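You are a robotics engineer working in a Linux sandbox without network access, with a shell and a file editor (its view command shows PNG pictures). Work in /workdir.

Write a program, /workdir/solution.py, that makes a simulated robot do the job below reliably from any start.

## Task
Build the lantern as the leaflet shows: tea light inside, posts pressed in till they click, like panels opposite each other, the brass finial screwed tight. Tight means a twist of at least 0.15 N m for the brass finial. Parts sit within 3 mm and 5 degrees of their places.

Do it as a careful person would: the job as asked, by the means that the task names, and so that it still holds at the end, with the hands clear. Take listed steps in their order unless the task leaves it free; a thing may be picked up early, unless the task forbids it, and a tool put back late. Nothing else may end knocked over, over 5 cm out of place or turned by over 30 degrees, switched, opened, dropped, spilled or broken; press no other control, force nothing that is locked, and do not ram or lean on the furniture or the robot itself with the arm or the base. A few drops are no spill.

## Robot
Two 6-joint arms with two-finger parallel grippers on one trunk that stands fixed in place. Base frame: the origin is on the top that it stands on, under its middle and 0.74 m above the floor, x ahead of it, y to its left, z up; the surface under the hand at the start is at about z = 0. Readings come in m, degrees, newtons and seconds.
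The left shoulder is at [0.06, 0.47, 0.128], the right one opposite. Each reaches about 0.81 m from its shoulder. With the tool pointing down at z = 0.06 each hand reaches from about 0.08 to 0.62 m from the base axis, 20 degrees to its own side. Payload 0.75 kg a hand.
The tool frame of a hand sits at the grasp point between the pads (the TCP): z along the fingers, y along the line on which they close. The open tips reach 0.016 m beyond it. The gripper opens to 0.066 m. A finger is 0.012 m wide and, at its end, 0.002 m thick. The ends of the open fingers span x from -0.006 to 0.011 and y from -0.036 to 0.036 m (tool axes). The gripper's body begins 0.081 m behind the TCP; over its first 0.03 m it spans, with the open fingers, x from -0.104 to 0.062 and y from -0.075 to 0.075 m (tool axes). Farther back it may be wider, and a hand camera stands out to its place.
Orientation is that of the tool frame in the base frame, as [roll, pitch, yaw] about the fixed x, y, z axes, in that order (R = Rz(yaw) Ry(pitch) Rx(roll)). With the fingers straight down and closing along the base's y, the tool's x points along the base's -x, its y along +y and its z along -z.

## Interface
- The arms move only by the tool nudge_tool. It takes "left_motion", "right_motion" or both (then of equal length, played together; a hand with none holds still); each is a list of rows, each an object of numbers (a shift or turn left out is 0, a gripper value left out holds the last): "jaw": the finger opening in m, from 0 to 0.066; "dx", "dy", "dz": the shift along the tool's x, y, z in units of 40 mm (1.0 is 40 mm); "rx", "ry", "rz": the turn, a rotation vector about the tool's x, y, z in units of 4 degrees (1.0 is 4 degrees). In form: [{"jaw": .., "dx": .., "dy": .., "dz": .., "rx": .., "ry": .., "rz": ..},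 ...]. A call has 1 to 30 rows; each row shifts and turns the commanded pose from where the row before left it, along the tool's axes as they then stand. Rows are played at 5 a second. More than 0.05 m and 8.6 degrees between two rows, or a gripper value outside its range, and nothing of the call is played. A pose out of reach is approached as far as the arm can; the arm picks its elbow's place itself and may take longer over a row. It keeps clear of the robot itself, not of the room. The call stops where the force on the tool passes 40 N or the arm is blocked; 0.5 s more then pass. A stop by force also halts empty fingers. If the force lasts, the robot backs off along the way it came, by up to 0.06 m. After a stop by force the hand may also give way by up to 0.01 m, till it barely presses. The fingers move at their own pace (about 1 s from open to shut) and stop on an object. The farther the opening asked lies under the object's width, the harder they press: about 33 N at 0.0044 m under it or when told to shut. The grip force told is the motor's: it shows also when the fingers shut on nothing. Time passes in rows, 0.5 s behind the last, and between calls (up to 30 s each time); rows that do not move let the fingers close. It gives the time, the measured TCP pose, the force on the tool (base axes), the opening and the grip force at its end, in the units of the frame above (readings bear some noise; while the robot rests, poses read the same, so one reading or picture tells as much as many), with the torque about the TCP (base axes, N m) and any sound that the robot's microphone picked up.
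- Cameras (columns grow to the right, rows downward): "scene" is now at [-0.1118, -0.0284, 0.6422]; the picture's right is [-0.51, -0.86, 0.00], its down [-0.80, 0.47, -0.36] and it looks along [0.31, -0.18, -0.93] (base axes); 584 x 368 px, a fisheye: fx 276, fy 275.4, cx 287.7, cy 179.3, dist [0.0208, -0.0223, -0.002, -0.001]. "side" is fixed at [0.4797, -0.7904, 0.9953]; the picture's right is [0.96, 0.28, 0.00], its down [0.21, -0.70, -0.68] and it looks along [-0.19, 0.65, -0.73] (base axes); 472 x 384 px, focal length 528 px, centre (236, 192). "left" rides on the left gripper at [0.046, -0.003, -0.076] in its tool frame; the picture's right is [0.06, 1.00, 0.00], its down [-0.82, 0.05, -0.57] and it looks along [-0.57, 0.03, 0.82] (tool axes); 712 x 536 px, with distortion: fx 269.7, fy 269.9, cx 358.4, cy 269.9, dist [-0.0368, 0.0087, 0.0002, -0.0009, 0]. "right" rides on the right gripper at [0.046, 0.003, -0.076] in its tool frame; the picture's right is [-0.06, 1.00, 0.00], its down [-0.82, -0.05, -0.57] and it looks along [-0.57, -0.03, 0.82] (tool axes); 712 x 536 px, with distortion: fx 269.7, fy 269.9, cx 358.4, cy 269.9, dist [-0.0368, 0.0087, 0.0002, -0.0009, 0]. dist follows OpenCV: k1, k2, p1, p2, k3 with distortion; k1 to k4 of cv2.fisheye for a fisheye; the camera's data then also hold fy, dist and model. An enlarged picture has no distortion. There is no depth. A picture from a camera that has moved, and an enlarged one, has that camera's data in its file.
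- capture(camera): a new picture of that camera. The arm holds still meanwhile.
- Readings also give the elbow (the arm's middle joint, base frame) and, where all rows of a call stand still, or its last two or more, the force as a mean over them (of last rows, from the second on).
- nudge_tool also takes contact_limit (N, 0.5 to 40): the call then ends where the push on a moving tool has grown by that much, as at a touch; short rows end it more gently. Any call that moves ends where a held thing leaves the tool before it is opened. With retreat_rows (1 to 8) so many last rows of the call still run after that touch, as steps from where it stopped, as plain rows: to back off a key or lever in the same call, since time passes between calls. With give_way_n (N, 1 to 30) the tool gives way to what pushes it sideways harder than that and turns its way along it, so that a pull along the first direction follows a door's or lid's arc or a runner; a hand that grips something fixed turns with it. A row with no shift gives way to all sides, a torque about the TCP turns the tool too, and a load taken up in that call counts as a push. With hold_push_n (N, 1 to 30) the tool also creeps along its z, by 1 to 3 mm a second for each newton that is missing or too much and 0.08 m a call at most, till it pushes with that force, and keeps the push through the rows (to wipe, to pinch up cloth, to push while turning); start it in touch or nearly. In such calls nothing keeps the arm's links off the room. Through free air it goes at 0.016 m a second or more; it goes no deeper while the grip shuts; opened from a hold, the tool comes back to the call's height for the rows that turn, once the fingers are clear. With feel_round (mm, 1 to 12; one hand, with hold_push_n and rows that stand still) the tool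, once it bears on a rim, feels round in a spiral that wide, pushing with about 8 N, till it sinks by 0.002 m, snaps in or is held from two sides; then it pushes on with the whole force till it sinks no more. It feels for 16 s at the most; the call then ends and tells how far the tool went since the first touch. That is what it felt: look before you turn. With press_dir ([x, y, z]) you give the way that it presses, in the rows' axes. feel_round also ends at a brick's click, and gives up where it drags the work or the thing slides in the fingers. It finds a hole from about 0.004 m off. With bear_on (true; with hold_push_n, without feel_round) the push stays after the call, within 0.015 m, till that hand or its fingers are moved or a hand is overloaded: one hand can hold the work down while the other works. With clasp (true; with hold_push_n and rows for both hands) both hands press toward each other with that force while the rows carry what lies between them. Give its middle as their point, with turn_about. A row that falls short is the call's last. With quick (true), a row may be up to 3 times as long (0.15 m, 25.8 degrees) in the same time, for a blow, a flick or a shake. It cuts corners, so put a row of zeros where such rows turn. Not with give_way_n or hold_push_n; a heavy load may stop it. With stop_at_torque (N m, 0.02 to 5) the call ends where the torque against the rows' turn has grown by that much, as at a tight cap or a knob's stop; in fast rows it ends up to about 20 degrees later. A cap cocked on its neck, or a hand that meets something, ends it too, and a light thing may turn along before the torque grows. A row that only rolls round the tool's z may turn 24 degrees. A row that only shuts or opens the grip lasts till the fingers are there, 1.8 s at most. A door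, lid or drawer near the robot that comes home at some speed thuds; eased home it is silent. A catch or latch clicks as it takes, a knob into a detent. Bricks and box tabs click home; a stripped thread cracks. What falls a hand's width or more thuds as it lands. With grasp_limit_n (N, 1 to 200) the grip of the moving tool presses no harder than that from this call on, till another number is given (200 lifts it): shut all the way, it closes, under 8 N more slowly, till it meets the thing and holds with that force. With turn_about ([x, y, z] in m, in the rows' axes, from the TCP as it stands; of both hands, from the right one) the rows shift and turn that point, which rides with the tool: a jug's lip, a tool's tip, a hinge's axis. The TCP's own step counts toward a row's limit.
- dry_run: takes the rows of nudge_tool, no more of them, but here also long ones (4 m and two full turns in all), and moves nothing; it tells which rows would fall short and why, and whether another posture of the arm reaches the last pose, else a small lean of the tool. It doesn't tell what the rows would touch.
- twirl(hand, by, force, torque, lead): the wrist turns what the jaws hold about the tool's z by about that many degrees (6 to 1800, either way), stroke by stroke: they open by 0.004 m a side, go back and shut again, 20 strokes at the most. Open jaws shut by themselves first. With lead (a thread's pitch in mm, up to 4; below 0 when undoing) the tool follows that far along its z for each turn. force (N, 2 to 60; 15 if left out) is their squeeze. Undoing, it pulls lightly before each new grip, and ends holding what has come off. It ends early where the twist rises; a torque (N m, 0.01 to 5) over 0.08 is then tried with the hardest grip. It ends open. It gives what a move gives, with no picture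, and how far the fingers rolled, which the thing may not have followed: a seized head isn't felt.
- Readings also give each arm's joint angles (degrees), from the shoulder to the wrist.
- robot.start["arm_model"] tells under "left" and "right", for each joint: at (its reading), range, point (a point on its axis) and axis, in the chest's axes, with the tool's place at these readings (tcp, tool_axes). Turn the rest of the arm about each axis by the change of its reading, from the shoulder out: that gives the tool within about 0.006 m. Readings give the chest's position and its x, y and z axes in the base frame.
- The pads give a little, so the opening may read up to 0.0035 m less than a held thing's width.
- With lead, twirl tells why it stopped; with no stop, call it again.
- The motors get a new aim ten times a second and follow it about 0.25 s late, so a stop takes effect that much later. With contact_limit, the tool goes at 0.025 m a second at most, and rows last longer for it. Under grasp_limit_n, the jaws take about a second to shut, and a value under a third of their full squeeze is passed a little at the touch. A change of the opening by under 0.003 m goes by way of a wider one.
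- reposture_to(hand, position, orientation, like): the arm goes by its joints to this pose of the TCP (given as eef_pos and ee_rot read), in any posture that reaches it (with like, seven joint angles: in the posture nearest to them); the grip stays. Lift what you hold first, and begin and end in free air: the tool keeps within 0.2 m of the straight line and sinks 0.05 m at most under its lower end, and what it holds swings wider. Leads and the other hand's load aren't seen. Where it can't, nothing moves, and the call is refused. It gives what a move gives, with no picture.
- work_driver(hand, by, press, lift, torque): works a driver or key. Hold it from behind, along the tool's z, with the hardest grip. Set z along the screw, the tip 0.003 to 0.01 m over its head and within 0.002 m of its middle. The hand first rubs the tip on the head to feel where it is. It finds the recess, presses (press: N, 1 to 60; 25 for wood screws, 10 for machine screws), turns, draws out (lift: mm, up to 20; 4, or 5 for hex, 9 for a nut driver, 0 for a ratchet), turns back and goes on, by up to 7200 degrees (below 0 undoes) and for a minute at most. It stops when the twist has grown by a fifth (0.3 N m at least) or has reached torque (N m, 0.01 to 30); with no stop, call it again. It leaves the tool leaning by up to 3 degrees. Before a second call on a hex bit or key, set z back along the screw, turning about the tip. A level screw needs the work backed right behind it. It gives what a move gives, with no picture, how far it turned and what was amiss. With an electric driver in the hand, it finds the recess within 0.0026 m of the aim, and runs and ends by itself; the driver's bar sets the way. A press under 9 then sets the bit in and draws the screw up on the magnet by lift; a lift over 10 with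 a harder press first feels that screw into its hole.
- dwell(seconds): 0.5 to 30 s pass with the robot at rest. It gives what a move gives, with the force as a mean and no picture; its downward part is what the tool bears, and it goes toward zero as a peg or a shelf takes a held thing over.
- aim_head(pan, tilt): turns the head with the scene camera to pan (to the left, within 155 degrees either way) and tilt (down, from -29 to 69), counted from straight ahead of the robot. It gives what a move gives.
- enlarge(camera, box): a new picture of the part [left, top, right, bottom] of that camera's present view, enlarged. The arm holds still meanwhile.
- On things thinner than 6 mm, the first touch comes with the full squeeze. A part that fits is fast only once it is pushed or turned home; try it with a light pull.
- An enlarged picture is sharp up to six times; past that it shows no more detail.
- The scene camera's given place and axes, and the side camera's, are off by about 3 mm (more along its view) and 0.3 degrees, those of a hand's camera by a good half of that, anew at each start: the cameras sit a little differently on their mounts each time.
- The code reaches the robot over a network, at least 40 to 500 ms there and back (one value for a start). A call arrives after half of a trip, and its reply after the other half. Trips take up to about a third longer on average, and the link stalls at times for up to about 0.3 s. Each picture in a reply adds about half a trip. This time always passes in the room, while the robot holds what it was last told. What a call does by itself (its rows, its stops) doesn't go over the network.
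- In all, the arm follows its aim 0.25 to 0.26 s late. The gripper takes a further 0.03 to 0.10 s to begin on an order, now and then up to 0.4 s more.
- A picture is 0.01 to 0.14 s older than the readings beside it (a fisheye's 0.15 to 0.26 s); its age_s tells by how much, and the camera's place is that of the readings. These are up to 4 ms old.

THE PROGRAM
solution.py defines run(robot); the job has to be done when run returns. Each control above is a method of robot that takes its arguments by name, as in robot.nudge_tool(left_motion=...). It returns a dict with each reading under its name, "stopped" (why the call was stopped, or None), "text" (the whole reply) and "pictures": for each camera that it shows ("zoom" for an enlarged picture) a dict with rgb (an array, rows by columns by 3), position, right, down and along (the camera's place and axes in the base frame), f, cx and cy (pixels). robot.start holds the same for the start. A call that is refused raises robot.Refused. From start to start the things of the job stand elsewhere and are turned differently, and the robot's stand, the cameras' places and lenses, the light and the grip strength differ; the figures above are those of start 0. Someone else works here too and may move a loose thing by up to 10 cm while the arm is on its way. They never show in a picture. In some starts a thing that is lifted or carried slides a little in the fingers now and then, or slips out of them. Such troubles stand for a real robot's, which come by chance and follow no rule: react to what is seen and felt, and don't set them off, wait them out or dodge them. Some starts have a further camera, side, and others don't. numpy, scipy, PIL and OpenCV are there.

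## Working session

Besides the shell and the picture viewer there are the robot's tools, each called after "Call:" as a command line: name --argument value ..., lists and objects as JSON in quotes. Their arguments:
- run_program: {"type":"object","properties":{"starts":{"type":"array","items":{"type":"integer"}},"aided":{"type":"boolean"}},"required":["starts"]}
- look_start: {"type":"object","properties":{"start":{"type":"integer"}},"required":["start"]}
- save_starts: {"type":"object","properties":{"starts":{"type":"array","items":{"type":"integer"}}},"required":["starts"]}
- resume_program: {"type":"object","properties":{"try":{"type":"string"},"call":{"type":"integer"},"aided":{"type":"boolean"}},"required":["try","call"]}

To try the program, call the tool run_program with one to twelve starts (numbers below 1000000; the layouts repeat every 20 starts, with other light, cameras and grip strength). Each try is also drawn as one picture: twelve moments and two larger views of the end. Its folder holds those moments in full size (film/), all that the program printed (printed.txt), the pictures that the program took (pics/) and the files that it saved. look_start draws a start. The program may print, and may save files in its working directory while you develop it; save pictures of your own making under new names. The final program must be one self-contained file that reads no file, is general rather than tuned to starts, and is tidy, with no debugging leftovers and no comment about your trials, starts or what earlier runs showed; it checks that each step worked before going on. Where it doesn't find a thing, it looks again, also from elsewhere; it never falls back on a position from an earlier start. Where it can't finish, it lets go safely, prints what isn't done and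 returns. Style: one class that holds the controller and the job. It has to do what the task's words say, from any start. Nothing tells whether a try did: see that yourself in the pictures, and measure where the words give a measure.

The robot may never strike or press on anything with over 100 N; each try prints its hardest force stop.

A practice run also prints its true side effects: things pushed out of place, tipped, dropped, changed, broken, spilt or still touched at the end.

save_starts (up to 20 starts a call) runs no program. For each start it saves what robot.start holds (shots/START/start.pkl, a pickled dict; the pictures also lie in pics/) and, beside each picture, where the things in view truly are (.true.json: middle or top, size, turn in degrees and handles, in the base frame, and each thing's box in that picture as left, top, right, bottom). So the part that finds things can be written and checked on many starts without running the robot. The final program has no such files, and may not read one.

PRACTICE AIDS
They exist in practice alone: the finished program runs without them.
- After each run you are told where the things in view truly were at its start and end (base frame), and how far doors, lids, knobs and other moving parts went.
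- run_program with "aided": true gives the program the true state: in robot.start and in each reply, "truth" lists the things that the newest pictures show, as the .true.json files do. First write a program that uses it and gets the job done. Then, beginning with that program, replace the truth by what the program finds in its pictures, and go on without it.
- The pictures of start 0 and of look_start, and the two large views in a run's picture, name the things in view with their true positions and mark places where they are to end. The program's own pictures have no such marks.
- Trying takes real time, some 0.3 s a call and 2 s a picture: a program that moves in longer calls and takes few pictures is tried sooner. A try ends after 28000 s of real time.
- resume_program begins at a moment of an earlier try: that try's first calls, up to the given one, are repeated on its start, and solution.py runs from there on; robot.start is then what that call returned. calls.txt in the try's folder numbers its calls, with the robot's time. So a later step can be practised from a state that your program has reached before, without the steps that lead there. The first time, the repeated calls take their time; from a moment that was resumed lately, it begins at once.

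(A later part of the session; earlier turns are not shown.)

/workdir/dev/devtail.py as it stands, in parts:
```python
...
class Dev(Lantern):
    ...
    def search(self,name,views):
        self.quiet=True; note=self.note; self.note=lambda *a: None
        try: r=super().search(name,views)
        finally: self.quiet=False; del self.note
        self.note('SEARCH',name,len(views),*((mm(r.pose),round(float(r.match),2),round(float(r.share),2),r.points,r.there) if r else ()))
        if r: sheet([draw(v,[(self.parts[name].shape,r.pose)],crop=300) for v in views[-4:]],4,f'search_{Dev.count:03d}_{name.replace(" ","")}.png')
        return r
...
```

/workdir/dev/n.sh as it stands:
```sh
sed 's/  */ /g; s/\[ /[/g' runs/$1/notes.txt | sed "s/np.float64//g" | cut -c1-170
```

View /workdir/runs/034_start517/fit_094_post3.png

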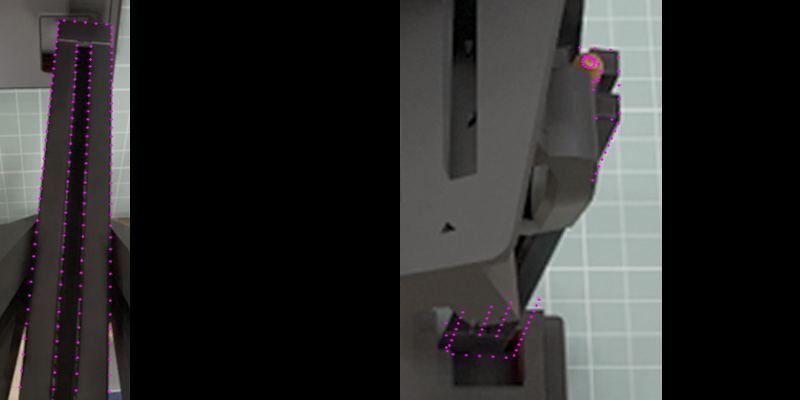

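```bash
cd /workdir; sh dev/n.sh 034_start517 | sed -n 104,136p; for d in runs/034_start*; do echo -n "$d: "; sh dev/n.sh ${d#runs/} | awk '/gripped/{g=1;next} g&&/fit post/{l=$0} g&&/fit base/{ if(l!=""){split(l,a," d "); split(a[2],b,"[][ ]+"); printf "%s/%s ", b[4], b[8]}; l=""; g=0}'; echo; done
```

```text
[124 301s] fit post 4 [-49.7 170.9 8.9 -0.1 0. 0.4] d [0.2 -0.1 -0.1 -0.1 0.1 0.2] 0.34 0.94 178 
[126 304s] near [1.4 0.1 -0.3] [0.1 0.1 0.3]
[127 305s] gripped [2. 0.4 -1. 0.1 0. 0.1] 0.0153
[131 314s] fit post 4 [53.9 -46.8 47.4 7.9 7.6 -89.6] d [-0.3 -0.6 -0.4 0.1 0.4 0. ] 0.33 0.98 123 
[131 314s] fit base [0.6 0.4 9. -0.1 -0.1 0.1] d [0.2 0.3 0. 0. 0. 0. ] 0.32 1.0 593 
[132 317s] near [4.3 -2.6 10.3] [-0.7 -0.7 -0.1]
[133 318s] near [5.9 -3.2 8.6] [-1.3 -1.1 0.1]
[134 320s] near [5.9 -1.3 7.2] [-0.8 -0.6 0.2]
[135 322s] near [6.2 -0.2 6.3] [-0.5 -0.4 0.4]
[136 323s] move [8. 3. -3.9] -> [10.7 0.2] 6.3 [6.7, -3.6, 20.2]
[137 325s] move [8 3 9] -> [9.9 7.7] 4.6 [-1.6, 11.1, 0.6]
[139 325s] fit post 4 [61.8 -41.6 38.3 13.1 7.9 -88. ] d [3.8 -1.3 0.2 -0.5 -4.7 0.1] 0.3 0.85 110 
[139 325s] fit post 4 [62.1 -46.6 37.9 13.3 1.8 -89.5] d [4.2 -6.3 -0.2 -6.6 -5. -1.2] 0.34 0.9 114 
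[139 325s] fit post 4 [61.8 -41. 37.2 12.9 9.4 -89.3] d [3.8 -0.7 -0.9 0.9 -4.4 -1.2] 0.27 0.93 110 
[139 325s] fit base [0.3 0.4 9. -0.1 -0.1 0.1] d [-0.3 0. 0. -0. 0. -0. ] 0.33 1.0 584 
[140 328s] near [10.8 3.8 -0.6] [-0. -0.4 1. ]
[141 330s] near [10.1 4.4 -2. ] [0.3 -0.4 0.8]
[142 332s] near [-0.7 1.9 -6.5] [0.7 0.3 -0. ]
[143 334s] near [-5.8 2.1 -6.3] [0.8 0.8 -0.3]
[144 335s] move [8. 3. -3.9] -> [-1.7 2.9] -3.9 [5.9, -3.2, 13.3]
[145 336s] move [8. -1.5 -1.5 -3.4] -> [-1.6 1. ] -4.0 [-1.9, 17.0, 4.7]
[146 338s] move [8. -1.5 -1.5 -7.9] -> [-1.7 -0.6] -4.0 [3.1, 6.3, 12.2]
[147 339s] move [8. -2. -2.1 -3.4] -> [-1.8 -3.2] -4.1 [9.9, -11.4, 11.1]
[148 341s] move [8. -2. -2.1 -7.9] -> [-2. -3.6] -4.2 [9.7, -10.5, 14.7]
[149 342s] move [0. -1. -1. -8.] -> [-2.9 -4.7] -3.4 [8.2, -10.4, 9.8]
[150 344s] move [0. -1. -1. -10.5] -> [-2.9 -4.9] -3.5 [7.2, -6.1, 13.3]
[151 344s] pressed 4 6.6 [3.4, 1.5, 12.7]
[152 346s] pressed 7 6.3 [-0.8, 8.3, 13.7]
[153 347s] pressed 10 6.1 [3.3, 2.1, 18.3]
[154 348s] pressed 14 5.5 [-2.6, 12.8, 20.2]
[155 348s] pressed 18 -2.4 [6.1, -1.7, 23.6]
[156 350s] pressed 24 -5.9 [0.1, 3.6, 33.2]
[161 353s] fit base [0.1 1. 9. -0.1 -0.1 -5. ] d [-0.2 0.6 -0. 0. -0. -5.1] 0.21 1.0 303 **
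runs/034_start501: -0.4/0.36 -0.3/0.34 -2.3/0.29 -1.2/0.28 
runs/034_start504: 0.2/0.34 -0.7/0.26 -0.4/0.33 -0.3/0.31 
runs/034_start505: -0.5/0.38 0./0.37 0.2/0.33 0.6/0.27 
runs/034_start507: -0./0.36 -0.4/0.37 -0.2/0.31 -0.3/0.31 
runs/034_start508: -0.2/0.34 -0.4/0.36 0.1/0.38 0.7/0.25 
runs/034_start510: -0.4/0.32 0.8/0.24 -0./0.3 -0.2/0.3 
runs/034_start511: 0.4/0.33 -1.1/0.36 0.1/0.31 -3.8/0.29 
runs/034_start513: 0.2/0.36 1./0.25 0.6/0.35 0.2/0.32 
runs/034_start514: 0.6/0.37 -0.2/0.39 0.5/0.39 0.8/0.25 
runs/034_start516: -0.3/0.34 -0.3/0.33 0.3/0.31 1.1/0.23 
runs/034_start517: -2.5/0.3 -0.4/0.33 -0.2/0.3 -1.3/0.26 
runs/034_start519: 0.2/0.39 0.1/0.39 0.5/0.36 1.8/0.25 
```

```bash
cd /workdir; n=$(grep -n "PLAN panel" runs/034_start501/notes.txt | head -1 | cut -d: -f1); sh dev/n.sh 034_start501 | tail -n +$n | grep -v "fit roof\|fit copper\|fit black\|fit finial" | head -70
```

```text
[145 281s] PLAN panel 1 left [-58.8 -200. 110.5 178.9 39.8 89.5] 2.5
[147 289s] fit panel 1 [-56.1 -204.8 9.2 -1.5 -0.3 90. ] d [1.1 -0.1 0. 0.2 -0.6 -0.2] 0.4 1.0 104 
[149 293s] near [-0.5 0.3 -1.7] [0.2 0.1 0.2]
[150 294s] gripped [1.4 0.1 -1.7 0.2 -0.1 0.4] 0.002
[154 305s] fit panel 1 [-10.3 49. 158.7 0.7 -3.7 179. ] d [-5.8 0.6 -0.6 0.2 3.3 -0.3] 0.36 1.0 139 
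[154 305s] fit base [-0. 0.5 9.1 0. -0.1 -0.1] d [-0. 0. 0. -0. -0. -0.1] 0.3 1.0 1603 
[155 308s] near [-2.4 -0.3 1. ] [-0.5 0.2 -0.2]
[156 310s] near [-1.4 -0.3 -0.1] [0.1 0.1 -0. ]
[157 312s] near [0.3 0.6 0.2] [0.2 0.1 -0. ]
[158 313s] TRY tree panel 0.114 [0.5 0.8 116.2 0.1 0.2 0.1] [-0.2 0.1 111. 0. 0.1 -0.1] [0.7, -1.5, 4.4] IN
[159 315s] near [0.5 -0.1 2.8] [-0.2 -0.2 0.3]
[160 317s] near [1.4 -1.7 2.5] [-0.3 -0.6 -0.3]
[161 318s] near [1.5 -0.5 2.5] [-0.4 -0.2 0.1]
[162 320s] near [1.5 0.2 2.3] [-0.2 -0.3 0.2]
[163 322s] TRY tree panel 0.106 [1.8 0.4 110.3 -0.2 -0.3 0.2] [-6.9 -3. 103.1 -0.3 -0.4 -1.2] [-4.3, -4.6, 14.1] blocked
[164 324s] HEARD pop
[164 324s] near [-2.9 1.2 -4.8] [0.4 0.8 -0.2]
[165 326s] near [-1.3 0.4 -1.9] [0.3 0.2 -0.3]
[166 328s] near [-1.9 0.3 -1.4] [0. 0.5 0.3]
[167 330s] near [0.4 0.6 -3. ] [0.3 -0. -0.1]
[168 332s] TRY tree panel 0.106 [1. 0.7 105. 0.2 0. -0. ] [-0.5 -0.3 98.7 -0. 0.1 -0.2] [-0.5, -2.6, 4.9] IN
[169 334s] HEARD snap
[169 334s] down 75 [-1.8 -6.2 94. -1.5 -1.7 -1.4] [-5.7, -2.5, 20.5]
[169 334s] MISHAP the panel 1 jams
[170 336s] HEARD pop
[173 337s] fit panel 1 [7.6 50.6 152.5 0. 2.1 -179.3] d [3.9 -0.1 0. -0.2 -1.9 0.2] 0.37 1.0 95 
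[173 337s] fit base [0.4 0.4 9.1 0. -0.1 -0.2] d [0.5 -0.1 0. 0. -0. -0.1] 0.28 1.0 1188 
[174 340s] near [1. -0.7 2.7] [-0.3 0.1 0.4]
[175 342s] near [-0.3 -1. -0.5] [-0.1 0.1 -0.1]
[176 344s] near [-0.8 -0.5 0.1] [-0.1 0. -0.1]
[177 345s] TRY tree panel 0.114 [-0.5 -0.3 116.2 -0.1 0.1 -0.1] [-0.5 0.1 110. -0. 0. 0. ] [0.5, -3.4, 3.7] IN
[178 347s] near [-0.5 0.1 -0.6] [0. 0.3 -0.1]
[179 349s] TRY tree panel 0.106 [-0.2 0.3 107.4 -0. 0.3 -0.1] [-0.3 -0.1 97.5 -0.1 -0.1 -0. ] [1.2, -2.7, 3.2] IN
[180 351s] down 75 [1.2 -2.9 83.1 -0.8 -1.2 -0.6] [-1.3, -1.4, 10.1]
[180 351s] MISHAP the panel 1 jams
[184 361s] fit panel 1 [-45.8 -205.4 41.8 -2.6 0.2 90.2] d [0.8 -1.6 0.6 -0.9 -0.6 0. ] 0.22 1.0 160 **
[184 361s] fit panel 1 [-45.7 -218.9 44.3 -2.7 6.5 90.1] d [0.9 -15. 3.2 -7.2 -0.7 -0. ] 0.25 1.0 181 
[184 361s] fit panel 1 [-45.8 -223.4 45.7 -2.6 8.3 90. ] d [0.7 -19.5 4.5 -9. -0.6 -0.1] 0.26 1.0 187 
[185 365s] near [-0.8 -2.4 4.1] [-0.2 -0. -0. ]
[186 366s] near [1.1 -2.3 1.5] [-0.3 -0.2 0.3]
[187 368s] near [1.5 0.3 -5.4] [0.3 -0.2 -0. ]
[188 370s] near [0.9 0.1 -3.4] [0.3 -0.2 0.1]
[194 376s] fit panel 1 [-55.4 -205. 9.2 -1.1 -0.4 90. ] d [0.7 -0.2 0. 0. 0.4 -0.1] 0.28 1.0 203 
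[195 376s] PLAN panel 1 right [-57.2 -209.3 105. -178.7 30.4 -89.4] 2.7
[198 389s] fit panel 1 [-55.4 -205. 9.2 -1.6 -0.3 89.8] d [-0. 0. 0. -0.1 -0.5 -0.2] 0.42 1.0 141 
[200 393s] near [-0. 0.4 0. ] [-0.1 0.1 -0.1]
[201 394s] gripped [0.1 0.7 0.1 0. 0. 0.4] 0.002
[206 404s] fit panel 1 [-2.9 48.9 149.8 -0.7 2.1 -0.5] d [-3.8 0.1 -0.5 0.2 2.2 -0.3] 0.37 1.0 118 
[206 404s] fit base [0.4 0.3 9.1 0. -0.1 -0.3] d [-0.1 -0.1 0. -0. 0. -0.2] 0.32 1.0 1252 
[207 407s] near [1.1 2.1 -8.4] [-0.7 0.1 0.1]
[208 409s] near [-0.8 0.3 -6.2] [-0.6 0.5 -0.3]
[209 411s] near [0. 0.5 -2.8] [-0.2 -0.1 0.3]
[210 412s] near [0.1 1.2 0.6] [0.3 0.2 0. ]
[211 414s] TRY tree panel 0.114 [-0.6 1.5 116.5 0.3 0.2 0.1] [0.1 0.2 107.8 -0.3 0. -0.3] [1.7, 24.1, 5.9] IN
[212 416s] near [-0.2 0.3 -2.5] [-0.1 -0.2 0. ]
[213 417s] near [0.1 -0.2 -0.1] [-0. -0.2 0.1]
[214 419s] TRY tree panel 0.106 [-0.5 0. 107.7 -0. -0.2 0.1] [0.4 0.1 97.1 0. 0.1 -0.3] [1.1, 21.6, 5.8] IN
[215 422s] down 75 [9.5 -0.1 89.9 1.6 -0.7 -0.8] [3.0, 14.2, 10.3]
[215 422s] MISHAP the panel 1 jams
[216 424s] HEARD pop
[219 425s] fit panel 1 [-3. 46.8 154.6 -1. 0.5 0. ] d [-0. -1.7 0. -1. 0.6 -0.2] 0.37 1.0 104 
[219 425s] fit base [0.4 0.4 9.1 0. -0.1 -0.3] d [0. 0. 0. -0. -0. -0.] 0.33 1.0 1189 
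[220 428s] near [-0.2 0.3 -5.6] [-1.1 0. 0.3]
[221 430s] near [0.1 1.7 -3.6] [-0.4 -0.1 -0. ]
[222 432s] near [-0.7 0.6 -2.6] [0. 0.2 0. ]
[223 434s] near [-0.8 -0.1 -0.1] [0.1 0.1 -0.1]
[224 435s] TRY tree panel 0.114 [-1.4 0.1 115.8 0.1 0.1 -0. ] [-0.1 0.3 109.2 0. 0.1 0.1] [1.5, 23.2, 5.8] IN
[225 437s] near [0.6 0.6 -0.5] [-0.1 -0.3 0.1]
[226 439s] TRY tree panel 0.106 [0.1 0.8 107.4 -0.1 -0.3 0.2] [0.4 -0.4 97. -0.1 -0.1 -0.2] [1.7, 22.0, 5.4] IN
[227 441s] down 75 [4.6 0.9 83.5 1.2 -0.2 -0.7] [0.8, 14.4, 4.5]
```

```bash
cd /workdir; n=$(grep -n "PLAN roof" runs/034_start505/notes.txt | tail -1 | cut -d: -f1); sh dev/n.sh 034_start505 | tail -n +$n | grep -v "fit copper\|fit black\|fit finial" | head -42; grep -n "TRY roof\|SEATED roof" runs/034_start*/notes.txt | sed 's/  */ /g' | cut -c11-190
```

```text
[287 652s] PLAN roof left [122.4 224.4 37.9 -179.8 15. 93.1] 0.1
[290 666s] fit roof [122.6 223. 9.1 0.2 0.2 2.9] d [0.3 -0. -0.3 0.2 0. -0.1] 0.39 0.72 291 
[292 671s] near [-1.2 -1. -0.2] [-0.1 0.2 -0.2]
[293 673s] near [0.4 -1.4 0.6] [-0.1 -0.3 -0.1]
[294 675s] gripped [0.1 -1.3 0.3 -0. -0.4 -0.2] 0.0553
[298 686s] fit roof [3.3 0.9 155.2 0.1 -0.5 0.1] d [-0.6 0.3 -0.3 0. 0.5 0.3] 0.32 0.86 498 
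[298 686s] fit base [-1.7 0.2 9.3 -0.1 -0.1 0.2] d [-1.9 -0.3 0. 0. -0. 0.3] 0.28 1.0 478 
[299 690s] near [3.8 0.5 0.8] [0.1 -0.2 0.3]
[300 692s] near [2. -0.1 -1.6] [0.1 -0.2 0.3]
[301 694s] near [1. -0.3 -1.7] [0. -0. 0.]
[302 696s] near [-0.2 -0.2 -0.7] [0.1 0.2 0.1]
[303 699s] HEARD snap
[303 699s] TRY roof 0.008 [-0.5 -0.3 9.2 0.1 0.1 0. ] [0.7 0.4 2.7 -0.1 0.1 0. ] [-0.4, -1.6, 2.8] IN
[304 700s] down -1 [0.7 0.4 1.3 -0.2 0.1 0. ] [-0.9, -0.5, 3.3]
[309 705s] fit base [-2.9 0. 9.3 -0. -0.1 0.1] d [-1.2 -0.2 0. 0. 0. -0.1] 0.26 1.0 624 
[309 705s] fit roof [-0.4 0.6 137.7 0. 0.1 -0.1] d [2.8 0.6 0.4 0. 0.2 -0.2] 0.37 0.86 737 
[309 705s] fit roof [-0.4 0.6 137.7 0. 0.1 -0.1] d [2.8 0.6 -4.6 0. 0.2 -0.2] 0.37 0.86 737 
[309 705s] fit roof [-0.4 0.6 137.7 0. 0.1 -0.1] d [2.8 0.6 -7.6 0.1 0.2 -0.2] 0.37 0.86 737 
[309 705s] SEATED roof [2.8 0.6 0.4 0. 0.2 -0.2] True
[309 705s] checkpoint 3
[310 705s] PLAN copper step right [131.2 -118.4 29.5 -179.7 15.2 -104.8] 0.4
[315 725s] near [-0.1 0.5 -0.2] [-0. -0.2 -0.4]
[316 727s] gripped [-0. 1.4 0.2 -0. -0.2 -0.1] 0.041
[320 735s] fit roof [-1.6 1.2 137. -0. -0.1 -0.2] d [1.6 1.1 -0.3 -0. -0. -0.3] 0.28 1.0 438 
[321 740s] near [5.2 -1.4 -0.1] [0. -0.2 -0.4]
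[322 742s] near [0.1 -0.4 0.3] [-0.1 -0.1 0.2]
[323 744s] move [6.5 -0.3 -0.3 30.5] -> [0.4 -0.8] 32.7 [2.6, 8.3, 4.4]
[324 746s] near [-0.8 0.2 -0.7] [0. -0. 0.1]
[325 747s] move [6.5 0.7 -0.9 30.5] -> [1.4 -1.7] 31.1 [3.9, 9.8, 4.0]
[326 749s] move [6.5 1.6 25. ] -> [1.7 0.2] 22.1 [4.7, 16.2, 4.5]
[327 751s] HEARD pop
[327 751s] move [6.5 1.6 18. ] -> [2. 0.4] 16.6 [4.3, 11.8, 4.3]
[328 753s] move [0. 1.5 -0. 17. ] -> [1. 0.6] 15.4 [-4.5, -15.2, -5.7]
[329 755s] move [0. 1.5 -0. -1. ] -> [0.2 -0.7] 0.6 [4.3, 15.5, 6.8]
[334 760s] fit roof [-0. 1. 137.2 -0. -0.1 -0.4] d [1.5 -0.2 0.2 -0. 0. -0.2] 0.34 1.0 642 
[334 760s] SEATED copper step [-0.1 0.5 0.4 0.7 0.1 -0. ] True
[334 760s] checkpoint 2
[335 760s] PLAN black step right [178.6 -52.4 30. 179.8 30.4 -110.2] 0.7
[339 775s] near [-0.1 1.2 1. ] [-0.2 0.1 0.1]
[340 776s] gripped [-0.1 1.6 0.6 -0.2 0.1 -0. ] 0.0271
[344 783s] fit roof [-1.1 0.9 138. -0. -0.1 -0.3] d [-1.1 -0.2 0.8 0. 0. 0.1] 0.33 1.0 489 
[345 788s] near [2.2 0.6 1.7] [0.3 -0.2 -0.1]
tart504/notes.txt:304:[299 639s] TRY roof 0.008 [-0.5 0.4 11.4 0. -0.2 -0.1] [ 1.6 -1.8 7. -0.7 -0.5 0.1] [2.2, -6.4, 4.5] blocked
tart504/notes.txt:308:[302 645s] TRY roof 0.008 [-0.4 -0.6 9.8 -0.3 -0.1 -0.2] [ 0.6 -0.6 8.3 -0.6 -0.1 0.1] [2.5, -5.8, 10.8] blocked
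tart504/notes.txt:316:[310 659s] TRY roof 0.008 [-0.6 -0.4 10.1 -0.2 -0. 0. ] [-0.3 -0.9 8.4 -0.8 -0. 0.2] [1.3, -1.8, 10.1] blocked
tart504/notes.txt:319:[313 665s] TRY roof 0.008 [-0.3 -0.4 10.5 -0.1 -0.1 -0.2] [ 1.5 -0.5 2.3 -0.1 0.2 0.2] [-0.8, -1.2, 3.6] IN
tart504/notes.txt:326:[319 671s] SEATED roof [-0.2 -0.6 -0.8 -0.1 0.3 -0.2] True
tart505/notes.txt:317:[303 699s] TRY roof 0.008 [-0.5 -0.3 9.2 0.1 0.1 0. ] [ 0.7 0.4 2.7 -0.1 0.1 0. ] [-0.4, -1.6, 2.8] IN
tart505/notes.txt:323:[309 705s] SEATED roof [ 2.8 0.6 0.4 0. 0.2 -0.2] True
tart507/notes.txt:288:[283 565s] TRY roof 0.008 [-0.3 -1.3 10.6 -0.2 -0. -0.1] [ 1. 0.6 1.1 0.2 -0.2 0.1] [5.0, -7.9, 5.6] IN
tart507/notes.txt:296:[289 570s] SEATED roof [-0.5 0.4 -0.7 -0.2 0.3 -0.1] True
tart508/notes.txt:273:[272 608s] TRY roof 0.008 [ 0. 0.6 10.1 0. 0. 0.1] [-0.1 0.1 4.6 -0.3 -0.2 0.1] [0.6, -0.6, 2.7] blocked
tart508/notes.txt:276:[275 614s] TRY roof 0.008 [ 1.4 0.4 10.8 -0.3 -0.3 0.3] [-0.1 -0.5 3. -0.4 -0.3 0.1] [0.4, -1.0, 2.8] IN
tart508/notes.txt:282:[281 620s] SEATED roof [-0.1 0.5 -0.9 -0. 0.2 -0. ] True
tart510/notes.txt:328:[319 714s] TRY roof 0.008 [-0.1 1.6 6.2 0.3 0.1 0.2] [-0. -0.1 1.9 -0.1 0.1 -0.1] [2.6, -6.1, 2.3] IN
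tart510/notes.txt:334:[325 720s] SEATED roof [ 0.1 0.6 -0.8 -0.1 0.1 -0.2] True
tart511/notes.txt:367:[370 822s] TRY roof 0.008 [ 1.1 0. 11. -0.1 0. -0. ] [0.3 0.4 1. 0. 0.1 0.1] [4.9, -6.3, 2.0] IN
tart511/notes.txt:373:[376 828s] SEATED roof [-0.4 0.8 -0.9 -0.3 0.2 0. ] True
tart513/notes.txt:292:[279 631s] TRY roof 0.008 [ 0.6 0.4 10.9 0. -0.3 0. ] [ 1.3 -0.7 2.1 -0.1 -0.4 0.1] [1.0, 0.0, 3.4] IN
tart513/notes.txt:298:[285 637s] SEATED roof [ 1.1 0.4 -0.2 0.3 -0.1 1.4] True
tart514/notes.txt:281:[276 570s] TRY roof 0.008 [ 1.3 0.4 9.3 -0.1 -0.1 0.1] [0.5 0.1 2.5 0.2 0. 0.1] [1.2, -1.2, 2.7] IN
tart514/notes.txt:287:[282 575s] SEATED roof [ 2.3 -0.2 -0.2 0.3 -0. 0. ] True
tart516/notes.txt:281:[282 596s] TRY roof 0.008 [0.7 0.2 9.7 0.1 0.1 0.3] [ 0.6 0.2 2.8 -0.2 -0.2 -0.3] [1.3, -2.0, 4.1] IN
tart516/notes.txt:287:[288 601s] SEATED roof [ 2.7 0.4 -0.2 -0.1 0.6 -0.2] True
tart519/notes.txt:282:[272 515s] TRY roof 0.008 [-0.1 -0.5 9.7 -0. 0. 0. ] [0.2 0.9 1.7 0.1 0.2 0. ] [-0.5, -2.1, 2.7] IN
tart519/notes.txt:288:[278 520s] SEATED roof [-0.3 0.4 -0.6 0.1 0.2 -0.3] True
```

```bash
cd /workdir; n=$(grep -n "PLAN black step" runs/034_start505/notes.txt | tail -1 | cut -d: -f1); sh dev/n.sh 034_start505 | tail -n +$n | grep -v "fit copper\|near\|SEARCH" | cut -c1-130 | head -75
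```

```text
[335 760s] PLAN black step right [178.6 -52.4 30. 179.8 30.4 -110.2] 0.7
[337 770s] fit black step [179.8 -49. 9.2 0. 0.1 69.8] d [0. -0.2 0.1 -0.5 0.1 -0.1] 0.51 0.83 128 
[340 776s] gripped [-0.1 1.6 0.6 -0.2 0.1 -0. ] 0.0271
[344 783s] fit black step [-3.9 1.8 211.1 -7.1 -6.3 90.2] d [-1.1 0.3 0.9 -0.5 -0.1 -0.6] 0.41 0.98 173 
[344 783s] fit roof [-1.1 0.9 138. -0. -0.1 -0.3] d [-1.1 -0.2 0.8 0. 0. 0.1] 0.33 1.0 489 
[349 796s] move [6.5 -0.3 -0.3 18.5] -> [0.4 0.1] 19.7 [0.9, 3.2, 4.5]
[350 798s] move [6.5 1.6 13. ] -> [0.6 1.2] 12.3 [5.2, 11.0, 3.4]
[351 800s] move [6.5 1.6 6. ] -> [0.3 1.1] 8.2 [2.0, 1.6, 4.3]
[352 802s] move [0. -0.1 0.7 5. ] -> [-0.9 1.7] 4.2 [-5.5, -12.5, -4.2]
[353 803s] move [0. -0.1 0.7 -1. ] -> [-2.2 0.3] 0.9 [0.8, 2.4, 5.2]
[358 808s] fit roof [0.5 -0.2 137.7 0. -0. -0.1] d [1.6 -1. -0.3 0. 0. 0.2] 0.31 1.0 642 
[358 808s] fit black step [1.2 -0.4 171.7 -0.5 0.4 -0.2] d [0.7 -0.2 -0.1 -0.5 0.4 -0.1] 0.36 0.9 260 
[358 808s] fit black step [1.1 -0.3 172.5 0. 0.4 0.1] d [0.6 -0.1 -4.2 0. 0.4 0.2] 0.34 0.91 262 
[358 808s] fit black step [2.2 -1.5 182.7 0.4 0.3 -0. ] d [1.7 -1.3 -0. 0.4 0.3 0.1] 0.16 0.82 270 **
[358 808s] SEATED black step [0.7 -0.2 -0.1 -0.5 0.4 -0.1] True
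[358 808s] checkpoint 1
[359 808s] fit finial [-10.3 -289.7 9.4 0.5 0.4 -4.1] d [-0.3 -0.2 -0. -0. -0. 0. ] 0.37 0.98 166 
[359 808s] PLAN finial right [-10. -288.7 28.4 179.7 0.6 -79.1] 3.1
[361 816s] fit finial [-10.1 -290.1 9.4 0.4 0.4 -7.2] d [-0.2 -0.5 -0. -0.1 -0.1 -3.1] 0.25 0.95 168 
[365 825s] gripped [-0.5 -1.1 -0.9 -0.2 0. -0.1] 0.0214
[370 836s] fit finial [-1.1 1.4 199.3 -2.7 1.7 -179.9] d [-1.2 -0.3 0.1 -1. -0.4 -0.2] 0.27 0.86 137 
[370 836s] fit finial [-1.2 1.4 199.4 -2.6 1.7 179.9] d [-1.2 -0.3 0.2 -1.1 -0.4 -0.3] 0.27 0.86 138 
[370 836s] fit finial [-1.2 1.5 199.5 -2.5 1.7 179.9] d [-1.2 -0.3 0.3 -1.2 -0.4 -0.3] 0.27 0.86 138 
[370 836s] fit roof [0.3 -0.1 137.9 0. -0. -0.2] d [-0.2 0.1 0.2 0. 0. -0.1] 0.33 1.0 472 
[371 841s] HEARD snap, snap
[375 849s] TRY finial 0.011 [1.1 2.7 11.7 0.4 -0.2 0.1] [0.4 1.6 11.6 0.6 -0.3 0.2] [6.9, 22.8, 9.4] blocked
[382 860s] fit finial [0.4 1.4 210.6 -7.2 1.5 179.8] d [-0.4 0.1 0.3 1.3 0.4 0. ] 0.23 0.92 136 
[382 860s] fit finial [0.5 1.4 210.5 -7.5 1.4 179.8] d [-0.3 0.1 0.2 1.6 0.5 0. ] 0.23 0.92 137 
[382 860s] fit finial [0.5 1.4 210.3 -7.6 1.5 179.7] d [-0.3 0.1 -0. 1.7 0.4 -0. ] 0.24 0.93 137 
[382 860s] fit roof [0. -0.1 137.7 0. -0. -0.1] d [-0.3 0. -0.2 0. 0. 0.1] 0.33 1.0 500 
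[397 890s] fit finial [0.5 3.4 209.9 -5.3 2.3 179.9] d [-0.3 -0.3 0.4 -0.9 -0.2 -0.2] 0.25 0.89 135 
[397 890s] fit finial [0.5 3.5 210.2 -5.1 2.4 179.8] d [-0.3 -0.2 0.6 -1.1 -0.3 -0.3] 0.25 0.89 135 
[397 890s] fit finial [0.5 3.5 210.4 -5. 2.4 179.8] d [-0.3 -0.2 0.8 -1.3 -0.3 -0.3] 0.25 0.89 135 
[397 890s] fit roof [0.1 0. 137.8 0. -0. -0.1] d [0.1 0.1 0.1 0. 0. -0. ] 0.34 1.0 496 
[402 903s] HEARD pop, pop
[402 903s] TRY finial 0.011 [-0.2 1.7 14. 0.4 0. -0.1] [-2.6 0.9 7.4 0.2 -0.2 0.1] [7.5, 23.0, 7.4] IN
[407 910s] fit roof [0.4 -0.7 137.4 0. -0. -0.2] d [0.3 -0.8 -0.4 0. -0. -0.1] 0.44 1.0 255 
[412 922s] ready [-0.2 0.9 8.5 1. -0.2 0.2]
[413 924s] grip [0.4 1.5 14.1 1.7 -0.5 0.1] 0.0148
[417 928s] fit roof [0.1 0.8 137. 0. -0. 0.1] d [-0.3 1.5 -0.4 0. -0. 0.2] 0.41 1.0 257 
[422 939s] ready [1.7 4.1 12.1 2.4 -0.9 0.1]
[423 941s] grip [6.2 4.4 13.6 2.9 -1.1 -0.4] 0.0
[427 946s] fit roof [-0.3 -0.3 136.7 0. -0.1 0.1] d [-0.4 -1.1 -0.3 -0. -0. 0. ] 0.42 1.0 190 
[432 957s] ready [0.6 3. 19.2 2.5 -1. -0.1]
[433 959s] grip [2.5 3.5 20.7 2.8 -0.9 -0.1] 0.0076
[436 963s] MISHAP the right arm was stopped: out of reach
[438 963s] fit roof [-0.8 4.1 136.7 0. -0.1 -0.8] d [-0.4 4.3 0.1 -0. 0. -0.9] 0.2 1.0 584 **
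[438 963s] fit roof [-0.8 4.3 136.7 0. -0. -0.9] d [-0.4 4.5 0. -0. 0. -1. ] 0.2 1.0 584 **
[438 963s] fit finial [0.1 0.3 184.8 0.5 -0.6 0.2] d [0.5 0.5 2.1 0.5 -0.5 0.1] 0.15 0.73 330 **
[438 963s] fit finial [0.4 0.6 187.1 -0.2 -0.1 0.2] d [0.8 0.9 -0.5 -0.2 -0.1 0.1] 0.15 0.79 320 **
[438 963s] fit finial [0.9 0.6 193.3 0.1 0.6 0.2] d [1.3 0.9 -0.4 0.1 0.7 0.1] 0.16 0.84 330 **
[438 963s] SEATED finial [0.5 0.5 2.1 0.5 -0.5 0.1] False
[442 984s] fit roof [-0.9 3.8 136.8 0. -0.1 -0.7] d [-0.6 4. 0.1 -0. -0. -0.8] 0.2 1.0 790 **
[442 984s] fit roof [-0.9 4. 136.8 0. -0.1 -0.7] d [-0.6 4.3 0.1 -0. 0. -0.8] 0.2 1.0 785 **
[442 984s] fit finial [-0.3 -0.1 183.1 0.6 -0.9 -0.2] d [0.1 0.2 0.5 0.5 -0.8 -0.3] 0.14 0.64 439 **
[442 984s] fit finial [0.6 0.7 186.9 0.1 -0.5 0.4] d [1. 1. -0.8 0. -0.4 0.3] 0.15 0.72 447 **
[442 984s] fit finial [1.5 1. 194.2 -0. 0.3 -0.7] d [1.9 1.3 0.5 -0.1 0.4 -0.7] 0.15 0.78 446 **
[442 984s] SEATED finial [0.1 0.2 0.5 0.5 -0.8 -0.3] False
[475 1145s] END 0 1 {'mishaps': 2, ('finial', 'right', 0): 1} 
```

```bash
cd /workdir; sh dev/n.sh 034_start505 | awk -F'[][ ]' '$2>=365 && $2<=437' | grep -v "fit " | cut -c1-130; cat dev/lg.py; python3 - <<'E'
import pickle,numpy as np
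L=pickle.load(open('runs/034_start505/log.pkl','rb'))
for e in L:
    if e['n'] in (368,371,372,373,374,376,377,378,402,408,409,410,411,412): print(e['n'],e['name'],len(e['kw'].get('right_motion',[])),e['r'].get('right_joint angles'),e['r'].get('right_wrist_force'),[l for l in e['r']['text'].split('\n') if 'reach' in l or 'short' in l][:1])
E
```

```text
[365 825s] gripped [-0.5 -1.1 -0.9 -0.2 0. -0.1] 0.0214
[371 841s] HEARD snap, snap
[371 841s] near [3.7 3.3 -1.5] [0.2 -0.3 -0.3]
[372 843s] near [1.4 4.2 -1.2] [0.4 -0.1 0.2]
[373 846s] near [-0.5 2.3 -0.9] [0.2 -0.1 0.1]
[374 848s] near [0.6 2.8 -1.2] [0.4 -0.2 0.2]
[375 849s] TRY finial 0.011 [1.1 2.7 11.7 0.4 -0.2 0.1] [0.4 1.6 11.6 0.6 -0.3 0.2] [6.9, 22.8, 9.4] blocked
[376 852s] near [0.1 0.9 3.1] [0.6 0. -0.1]
[377 854s] near [-0.3 0.8 7.6] [0.9 -0.2 -0.1]
[378 856s] near [0.5 2.4 2.1] [0.4 -0.1 -0.1]
[379 858s] near [0.8 3.5 4.9] [1. -0.5 0.1]
[383 865s] near [1.5 4.4 4.6] [1.6 -0.5 0. ]
[384 867s] near [0.6 3.2 4.7] [0.8 -0.4 0. ]
[385 869s] near [1.4 5.1 3.6] [1.1 -0.4 0.1]
[386 871s] near [2.3 4.2 4.2] [1.4 -0.3 0. ]
[387 873s] near [2. 3.7 4. ] [1.3 -0.3 0. ]
[388 875s] near [1. 3.1 3.8] [1.1 -0.4 0. ]
[389 878s] near [1. 1.8 8.8] [1.1 -0.4 -0.1]
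[390 880s] near [1.3 4.4 4.6] [1.2 -0.3 -0.2]
[391 882s] near [1.8 4.9 4.3] [1.4 -0.5 0.2]
[392 884s] near [1.3 5.4 3. ] [1.6 -0.4 -0.3]
[393 886s] near [0.6 3.6 3.9] [1.2 -0.3 0. ]
[394 888s] near [1. 2.9 9.3] [1.3 -0.2 -0.2]
[398 895s] near [1. 4.8 4.2] [1.6 -0.5 0.1]
[399 897s] near [0.7 2.2 2.1] [0.7 -0.3 0. ]
[400 899s] near [1.2 1.3 3.7] [0.9 -0.3 -0.1]
[401 901s] near [-0.1 1.4 1.2] [0.4 -0.1 0. ]
[402 903s] HEARD pop, pop
[402 903s] TRY finial 0.011 [-0.2 1.7 14. 0.4 0. -0.1] [-2.6 0.9 7.4 0.2 -0.2 0.1] [7.5, 23.0, 7.4] IN
[408 914s] near [1. 0.3 -3.4] [-0.5 0.2 -0.1]
[409 916s] near [0.2 1.1 -0.3] [0.2 -0.1 0.3]
[410 918s] near [-0.5 0.3 1.4] [0.1 -0.1 -0.1]
[411 921s] near [0.2 1.1 4.4] [0.7 -0.2 0.1]
[412 922s] ready [-0.2 0.9 8.5 1. -0.2 0.2]
[413 924s] grip [0.4 1.5 14.1 1.7 -0.5 0.1] 0.0148
[418 931s] near [0.3 3.4 4.9] [1.2 -0.2 0.1]
[419 934s] near [0.8 3.6 4.9] [1.4 -0.6 0.1]
[420 936s] near [0.9 2.5 8.5] [1.4 -0.2 -0. ]
[421 938s] near [1.6 3.7 4. ] [1.4 -0.6 0.1]
[422 939s] ready [1.7 4.1 12.1 2.4 -0.9 0.1]
[423 941s] grip [6.2 4.4 13.6 2.9 -1.1 -0.4] 0.0
[428 949s] near [2.8 4.3 10. ] [2.1 -0.8 0.1]
[429 952s] near [1.3 4.1 6. ] [1.6 -0.7 0.1]
[430 954s] near [0.9 3.2 4.7] [1.4 -0.3 -0.3]
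[431 956s] near [0.2 2.1 5.8] [0.9 -0.4 -0. ]
[432 957s] ready [0.6 3. 19.2 2.5 -1. -0.1]
[433 959s] grip [2.5 3.5 20.7 2.8 -0.9 -0.1] 0.0076
[436 963s] MISHAP the right arm was stopped: out of reach
import sys,pickle
exec(''.join(open(f'/workdir/src/{n}.py').read() for n in('a_geom','b_vision','c_arm'))+'\n'+open('/workdir/dev/dv.py').read())
run,h,a,b=sys.argv[1],sys.argv[2],int(sys.argv[3]),int(sys.argv[4])
L=pickle.load(open(f'/workdir/runs/{run}/log.pkl','rb')); s=int(run.split('start')[1])%20
x=Lantern(SimpleNamespace(start=pickle.load(open(f'/workdir/shots/{s}/start.pkl','rb'))))
for e in L[a-1:b]:
    if e['name'] in('enlarge','capture'): continue
    x.readings.update(e['r']); T=x.read_pose(h); rows=e['kw'].get(h+'_motion',[])
    print(e['n'],len(rows),{k:v for k,v in e['kw'].items() if 'motion' not in k and k!='press_dir'},'at',np.round(T[:3,3]*1e3,1),'aim-read',gmm(T,e['aim'][h]),'lag',np.round((x.joints(h,e['aim'][h])-x.posture(h))/DEG,2),'F',e['r'][h+'_wrist_force'],(e['r']['text'].split('head pan, tilt')[1].split('\n',1)[1:] or [''])[0][:150].replace('\n',' ') if len(sys.argv)>5 else '')
368 nudge_tool 4 [73.6, 47.6, 0.0, 16.9, 0.5, 111.1, 145.1] [-2.9, -10.2, -3.2] []
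371 nudge_tool 6 [72.8, 43.1, 0.0, 26.5, 1.2, 104.3, 145.2] [6.5, 20.3, 8.9] []
372 nudge_tool 6 [73.0, 42.5, 0.0, 27.6, 1.4, 103.6, 145.0] [6.8, 21.3, 9.0] []
373 nudge_tool 6 [73.1, 41.7, 0.0, 29.0, 1.4, 103.2, 145.2] [-0.1, 1.1, -2.1] []
374 nudge_tool 6 [73.1, 41.7, 0.0, 29.1, 1.3, 102.9, 145.0] [7.2, 21.8, 6.8] []
376 nudge_tool 6 [72.9, 41.2, 0.0, 29.3, 1.6, 103.2, 145.3] [6.9, 20.3, 6.5] []
377 nudge_tool 6 [73.0, 41.0, 0.0, 28.6, 1.5, 103.6, 145.3] [3.3, 11.8, 6.4] []
378 nudge_tool 6 [73.0, 42.0, 0.0, 28.0, 1.5, 103.8, 145.3] [5.9, 19.2, 6.2] []
402 nudge_tool 4 [73.5, 40.7, 0.0, 31.9, 0.9, 101.7, 145.0] [7.5, 23.0, 7.4] []
408 nudge_tool 6 [73.3, 42.6, 0.0, 29.0, 0.6, 103.9, -150.2] [7.1, 23.1, 7.2] []
409 nudge_tool 6 [73.5, 42.0, 0.0, 29.4, 0.4, 103.3, -150.5] [3.1, 8.7, -0.6] []
410 nudge_tool 6 [73.5, 42.0, 0.0, 29.1, 0.5, 103.7, -150.1] [0.3, -0.1, -2.8] []
411 nudge_tool 6 [73.4, 42.0, 0.0, 28.5, 0.6, 103.7, -150.3] [6.2, 20.0, 7.5] []
412 nudge_tool 1 [73.5, 42.0, 0.0, 27.8, 0.7, 104.1, -150.3] [-2.9, -11.0, -6.9] []
```

```bash
cd /workdir; cat > dev/fin.py <<'E'
import pickle,numpy as np,re,sys,glob
for run in sys.argv[1:]:
  for d in sorted(glob.glob(f'runs/{run}_start*')):
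    N=[re.sub(r'\s+',' ',l).replace('[ ','[') for l in open(d+'/notes.txt')]
    P=[i for i,l in enumerate(N) if 'PLAN finial' in l]
    if not P: continue
    l=N[P[-1]]; hand='left' if 'left' in l else 'right'
    L={e['n']:e for e in pickle.load(open(d+'/log.pkl','rb'))}
    rest=N[P[-1]:]
    rd=[l for l in rest if ' ready ' in l]
    if not rd: continue
    el=[L[int(re.match(r'\[(\d+)',l).group(1))]['r'][hand+'_joint angles'][3] for l in rd]
    errs=np.array([[float(x) for x in re.search(r'ready \[(.*?)\]',l).group(1).split()] for l in rd])
    end=[i for i,l in enumerate(rest) if 'TIGHTEN' in l]
    nn=sum('near' in l for l in rest[:end[-1] if end else None])
    print(d[5:],hand,'strain',l.split()[-1],'elbow',np.round(np.median(el),1),'regrips',len(rd),'near',nn,'tries',sum('TRY' in l for l in rest),'rms',np.round(np.sqrt((errs[:,:3]**2).mean(0)),1))
E
python3 dev/fin.py 032 033 034
```

```text
033_start400 right strain 2.3 elbow 62.4 regrips 8 near 31 tries 3 rms [0.6 0.6 0.9]
033_start402 left strain 0.3 elbow 70.2 regrips 8 near 31 tries 1 rms [0.7 0.6 1.2]
033_start403 right strain 0.4 elbow 63.4 regrips 9 near 30 tries 1 rms [0.7 0.6 1.2]
033_start406 right strain 1.0 elbow 42.4 regrips 8 near 31 tries 1 rms [1.  0.9 1.6]
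033_start407 left strain 1.6 elbow 37.2 regrips 9 near 37 tries 2 rms [0.5 0.9 2.3]
033_start409 left strain 1.1 elbow 64.9 regrips 8 near 38 tries 2 rms [0.5 0.7 1.4]
033_start410 right strain 0.9 elbow 43.5 regrips 9 near 30 tries 1 rms [0.5 1.  1.6]
033_start412 left strain 2.0 elbow 72.8 regrips 8 near 29 tries 1 rms [0.6 0.3 1.1]
033_start415 left strain 2.6 elbow 39.5 regrips 10 near 33 tries 1 rms [0.9 0.8 2.2]
033_start418 right strain 0.3 elbow 72.9 regrips 8 near 24 tries 1 rms [0.9 0.7 0.8]
034_start504 left strain 0.7 elbow 46.1 regrips 13 near 31 tries 1 rms [0.8 0.8 1.9]
034_start505 right strain 3.1 elbow 25.6 regrips 3 near 38 tries 2 rms [ 1.  3. 14.]
034_start507 left strain 1.3 elbow 39.2 regrips 16 near 44 tries 1 rms [0.5 1.  4. ]
034_start508 left strain 0.3 elbow 66.4 regrips 10 near 20 tries 1 rms [0.4 0.6 0.9]
034_start510 right strain 1.0 elbow 43.0 regrips 13 near 34 tries 2 rms [0.6 0.7 2.1]
034_start511 right strain 2.0 elbow 36.2 regrips 13 near 39 tries 5 rms [0.7 0.9 3.8]
034_start513 right strain 1.7 elbow 42.1 regrips 13 near 27 tries 1 rms [0.5 0.9 1.7]
034_start514 left strain 0.3 elbow 66.8 regrips 14 near 19 tries 1 rms [0.4 0.7 0.9]
034_start516 left strain 0.3 elbow 73.0 regrips 14 near 31 tries 1 rms [0.4 0.7 0.8]
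034_start519 left strain 0.3 elbow 66.0 regrips 14 near 30 tries 1 rms [0.6 0.5 1.4]
```

```bash
cd /workdir; python3 - <<'E'
import cv2,numpy as np
ims=[cv2.imread(f'runs/034_start501/fit_{n}_panel1.png') for n in ('154','173','206','219')]
print([i.shape for i in ims])
cv2.imwrite('/tmp/v.png',np.vstack([np.hstack(ims[:2]),np.hstack(ims[2:])]))
E
for d in runs/034_start*; do echo "$d: "; sh dev/n.sh ${d#runs/} | awk '/PLAN panel/{printf "   %s %s | ", $6,$NF} /gripped/{g=1;next} g&&/fit panel/{l=$0} g&&/fit base/{ if(l!=""){split(l,a," d "); printf "%s\n", a[2]}; l=""; g=0}'; done 2>&1 | paste -sd' ' | sed 's/runs\//\n/g; s/   */ /g' | cut -c1-330
```

```text
[(400, 800, 3), (400, 800, 3), (400, 800, 3), (400, 800, 3)]

034_start501: left 2.5 | [-5.8 0.6 -0.6 0.2 3.3 -0.3] 0.36 1.0 139 right 2.7 | [-3.8 0.1 -0.5 0.2 2.2 -0.3] 0.37 1.0 118 left 2.6 | 
034_start504: left 2.7 | [-1.3 -0.4 -0.1 -0.2 1.1 -0.2] 0.45 1.0 155 right 0.3 | [-1.9 1.4 -2.5 -0. 0.4 0.4] 0.41 1.0 226 right 0.9 | [-0.4 0.2 -0.5 -0. 0.1 0.1] 0.44 1.0 266 right 0.3 | [-0.6 0.1 -0. -0. 0.2 0.1] 0.4 1.0 215 
034_start505: left 1.4 | [-1.1 0.2 1.2 0.3 0.2 -0.3] 0.4 1.0 263 right 0.5 | [-0.5 -0.7 -0.7 -0.3 -0. -0.5] 0.42 1.0 209 right 1.0 | [-0.8 0.1 0.2 0.1 0.2 -0.1] 0.43 1.0 276 right 0.6 | [-0.9 -0.9 -0.3 -0.6 0.3 -0.4] 0.4 1.0 200 
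034_start507: left 3.0 | [-2.9 0. 0.1 0. 1.9 -0.1] 0.4 1.0 176 right 0.4 | [-1.8 0.5 -0.6 0.4 1.3 -0.3] 0.41 1.0 234 right 1.5 | [-0.1 -0.4 1. -0.1 0.1 -0. ] 0.49 1.0 280 right 0.4 | [0. -0.5 1. -0.3 0. -0.4] 0.42 1.0 232 
034_start508: left 1.4 | [-1.5 0.2 -0. -0.1 0.3 0.2] 0.43 1.0 264 right 0.7 | [-0.5 -0.6 0.3 0. 0. 0.1] 0.51 1.0 236 right 1.4 | [0.1 -0.6 0. -0.2 0. 0.1] 0.49 1.0 302 right 0.8 | [0.6 -0.1 0.7 -0.5 -0. 0.1] 0.44 1.0 276 
034_start510: left 2.7 | [-2.3 -0.2 -0.4 -0. 1.6 -0. ] 0.4 1.0 171 right 0.3 | [0.3 1.6 -2.3 0.1 -1.9 -0.7] 0.41 1.0 139 right 0.7 | [0.1 -0. 0.1 -0. 0.1 -0.4] 0.51 1.0 196 right 0.4 | [-0.5 -0.3 1.1 -0.1 0.4 -0.2] 0.36 1.0 226 
034_start511: left 3.1 | [-2.2 0. -0.9 -0.2 1.3 0.5] 0.33 1.0 154 left 4.8 | [0.5 -0.3 0.1 -0.2 -0.9 0.2] 0.44 1.0 133 right 0.4 | right 0.4 | [-1.9 1.2 -0.4 0.4 1.1 0.1] 0.42 1.0 233 right 1.0 | [0.2 1.3 0.6 0.4 -0. 0.1] 0.49 1.0 276 right 0.4 | [-0.3 0.9 -1.2 -0.4 0.1 -0.2] 0.41 1.0 237 
034_start513: left 2.8 | [-2.4 -0.8 0.5 -0.2 1.1 0.2] 0.43 1.0 162 right 0.3 | [-2.6 1. -0.9 0.2 0.5 0.1] 0.39 1.0 195 right 0.7 | [-0.1 0.3 0.6 -0.1 0.2 0. ] 0.52 1.0 235 right 0.3 | [-0.3 -0. -0.3 -0.3 0.1 -0.3] 0.42 1.0 223 
034_start514: left 1.3 | [-2.3 -0.3 1.3 -0. 1. 0. ] 0.45 1.0 261 right 0.6 | [0.3 0.4 0.1 0. -0.2 -0.2] 0.45 1.0 223 right 1.4 | [0.7 0.5 0.2 -0.1 0. -0.1] 0.45 1.0 306 right 0.8 | [0.4 -0.7 0.7 -0.4 0.1 -0.5] 0.41 1.0 270 
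034_start516: left 1.3 | [-1.1 0.4 0. 0.1 0.6 0.2] 0.41 1.0 227 right 0.6 | [-0.5 0.2 -0.1 0.1 -0.4 -0.1] 0.54 1.0 179 right 1.1 | [-0.5 -1. -0. -0.3 0.1 -0.1] 0.48 1.0 285 right 0.7 | [-0.6 -1.4 -0.2 -0.8 0.1 -0.7] 0.42 1.0 181 
034_start517: 
034_start519: left 1.5 | [-1.6 0.3 1. 0.1 0.6 -0.2] 0.43 1.0 246 right 0.8 | [-1.8 0.1 0.3 0. 0.5 -0.1] 0.46 1.0 227 left 1.5 | [0.4 -0.1 0.3 -0. -0.2 0.3] 0.44 1.0 316 right 0.9 | [-0.7 0.3 0.9 -0.5 0. -0.3] 0.43 1.0 268 
```

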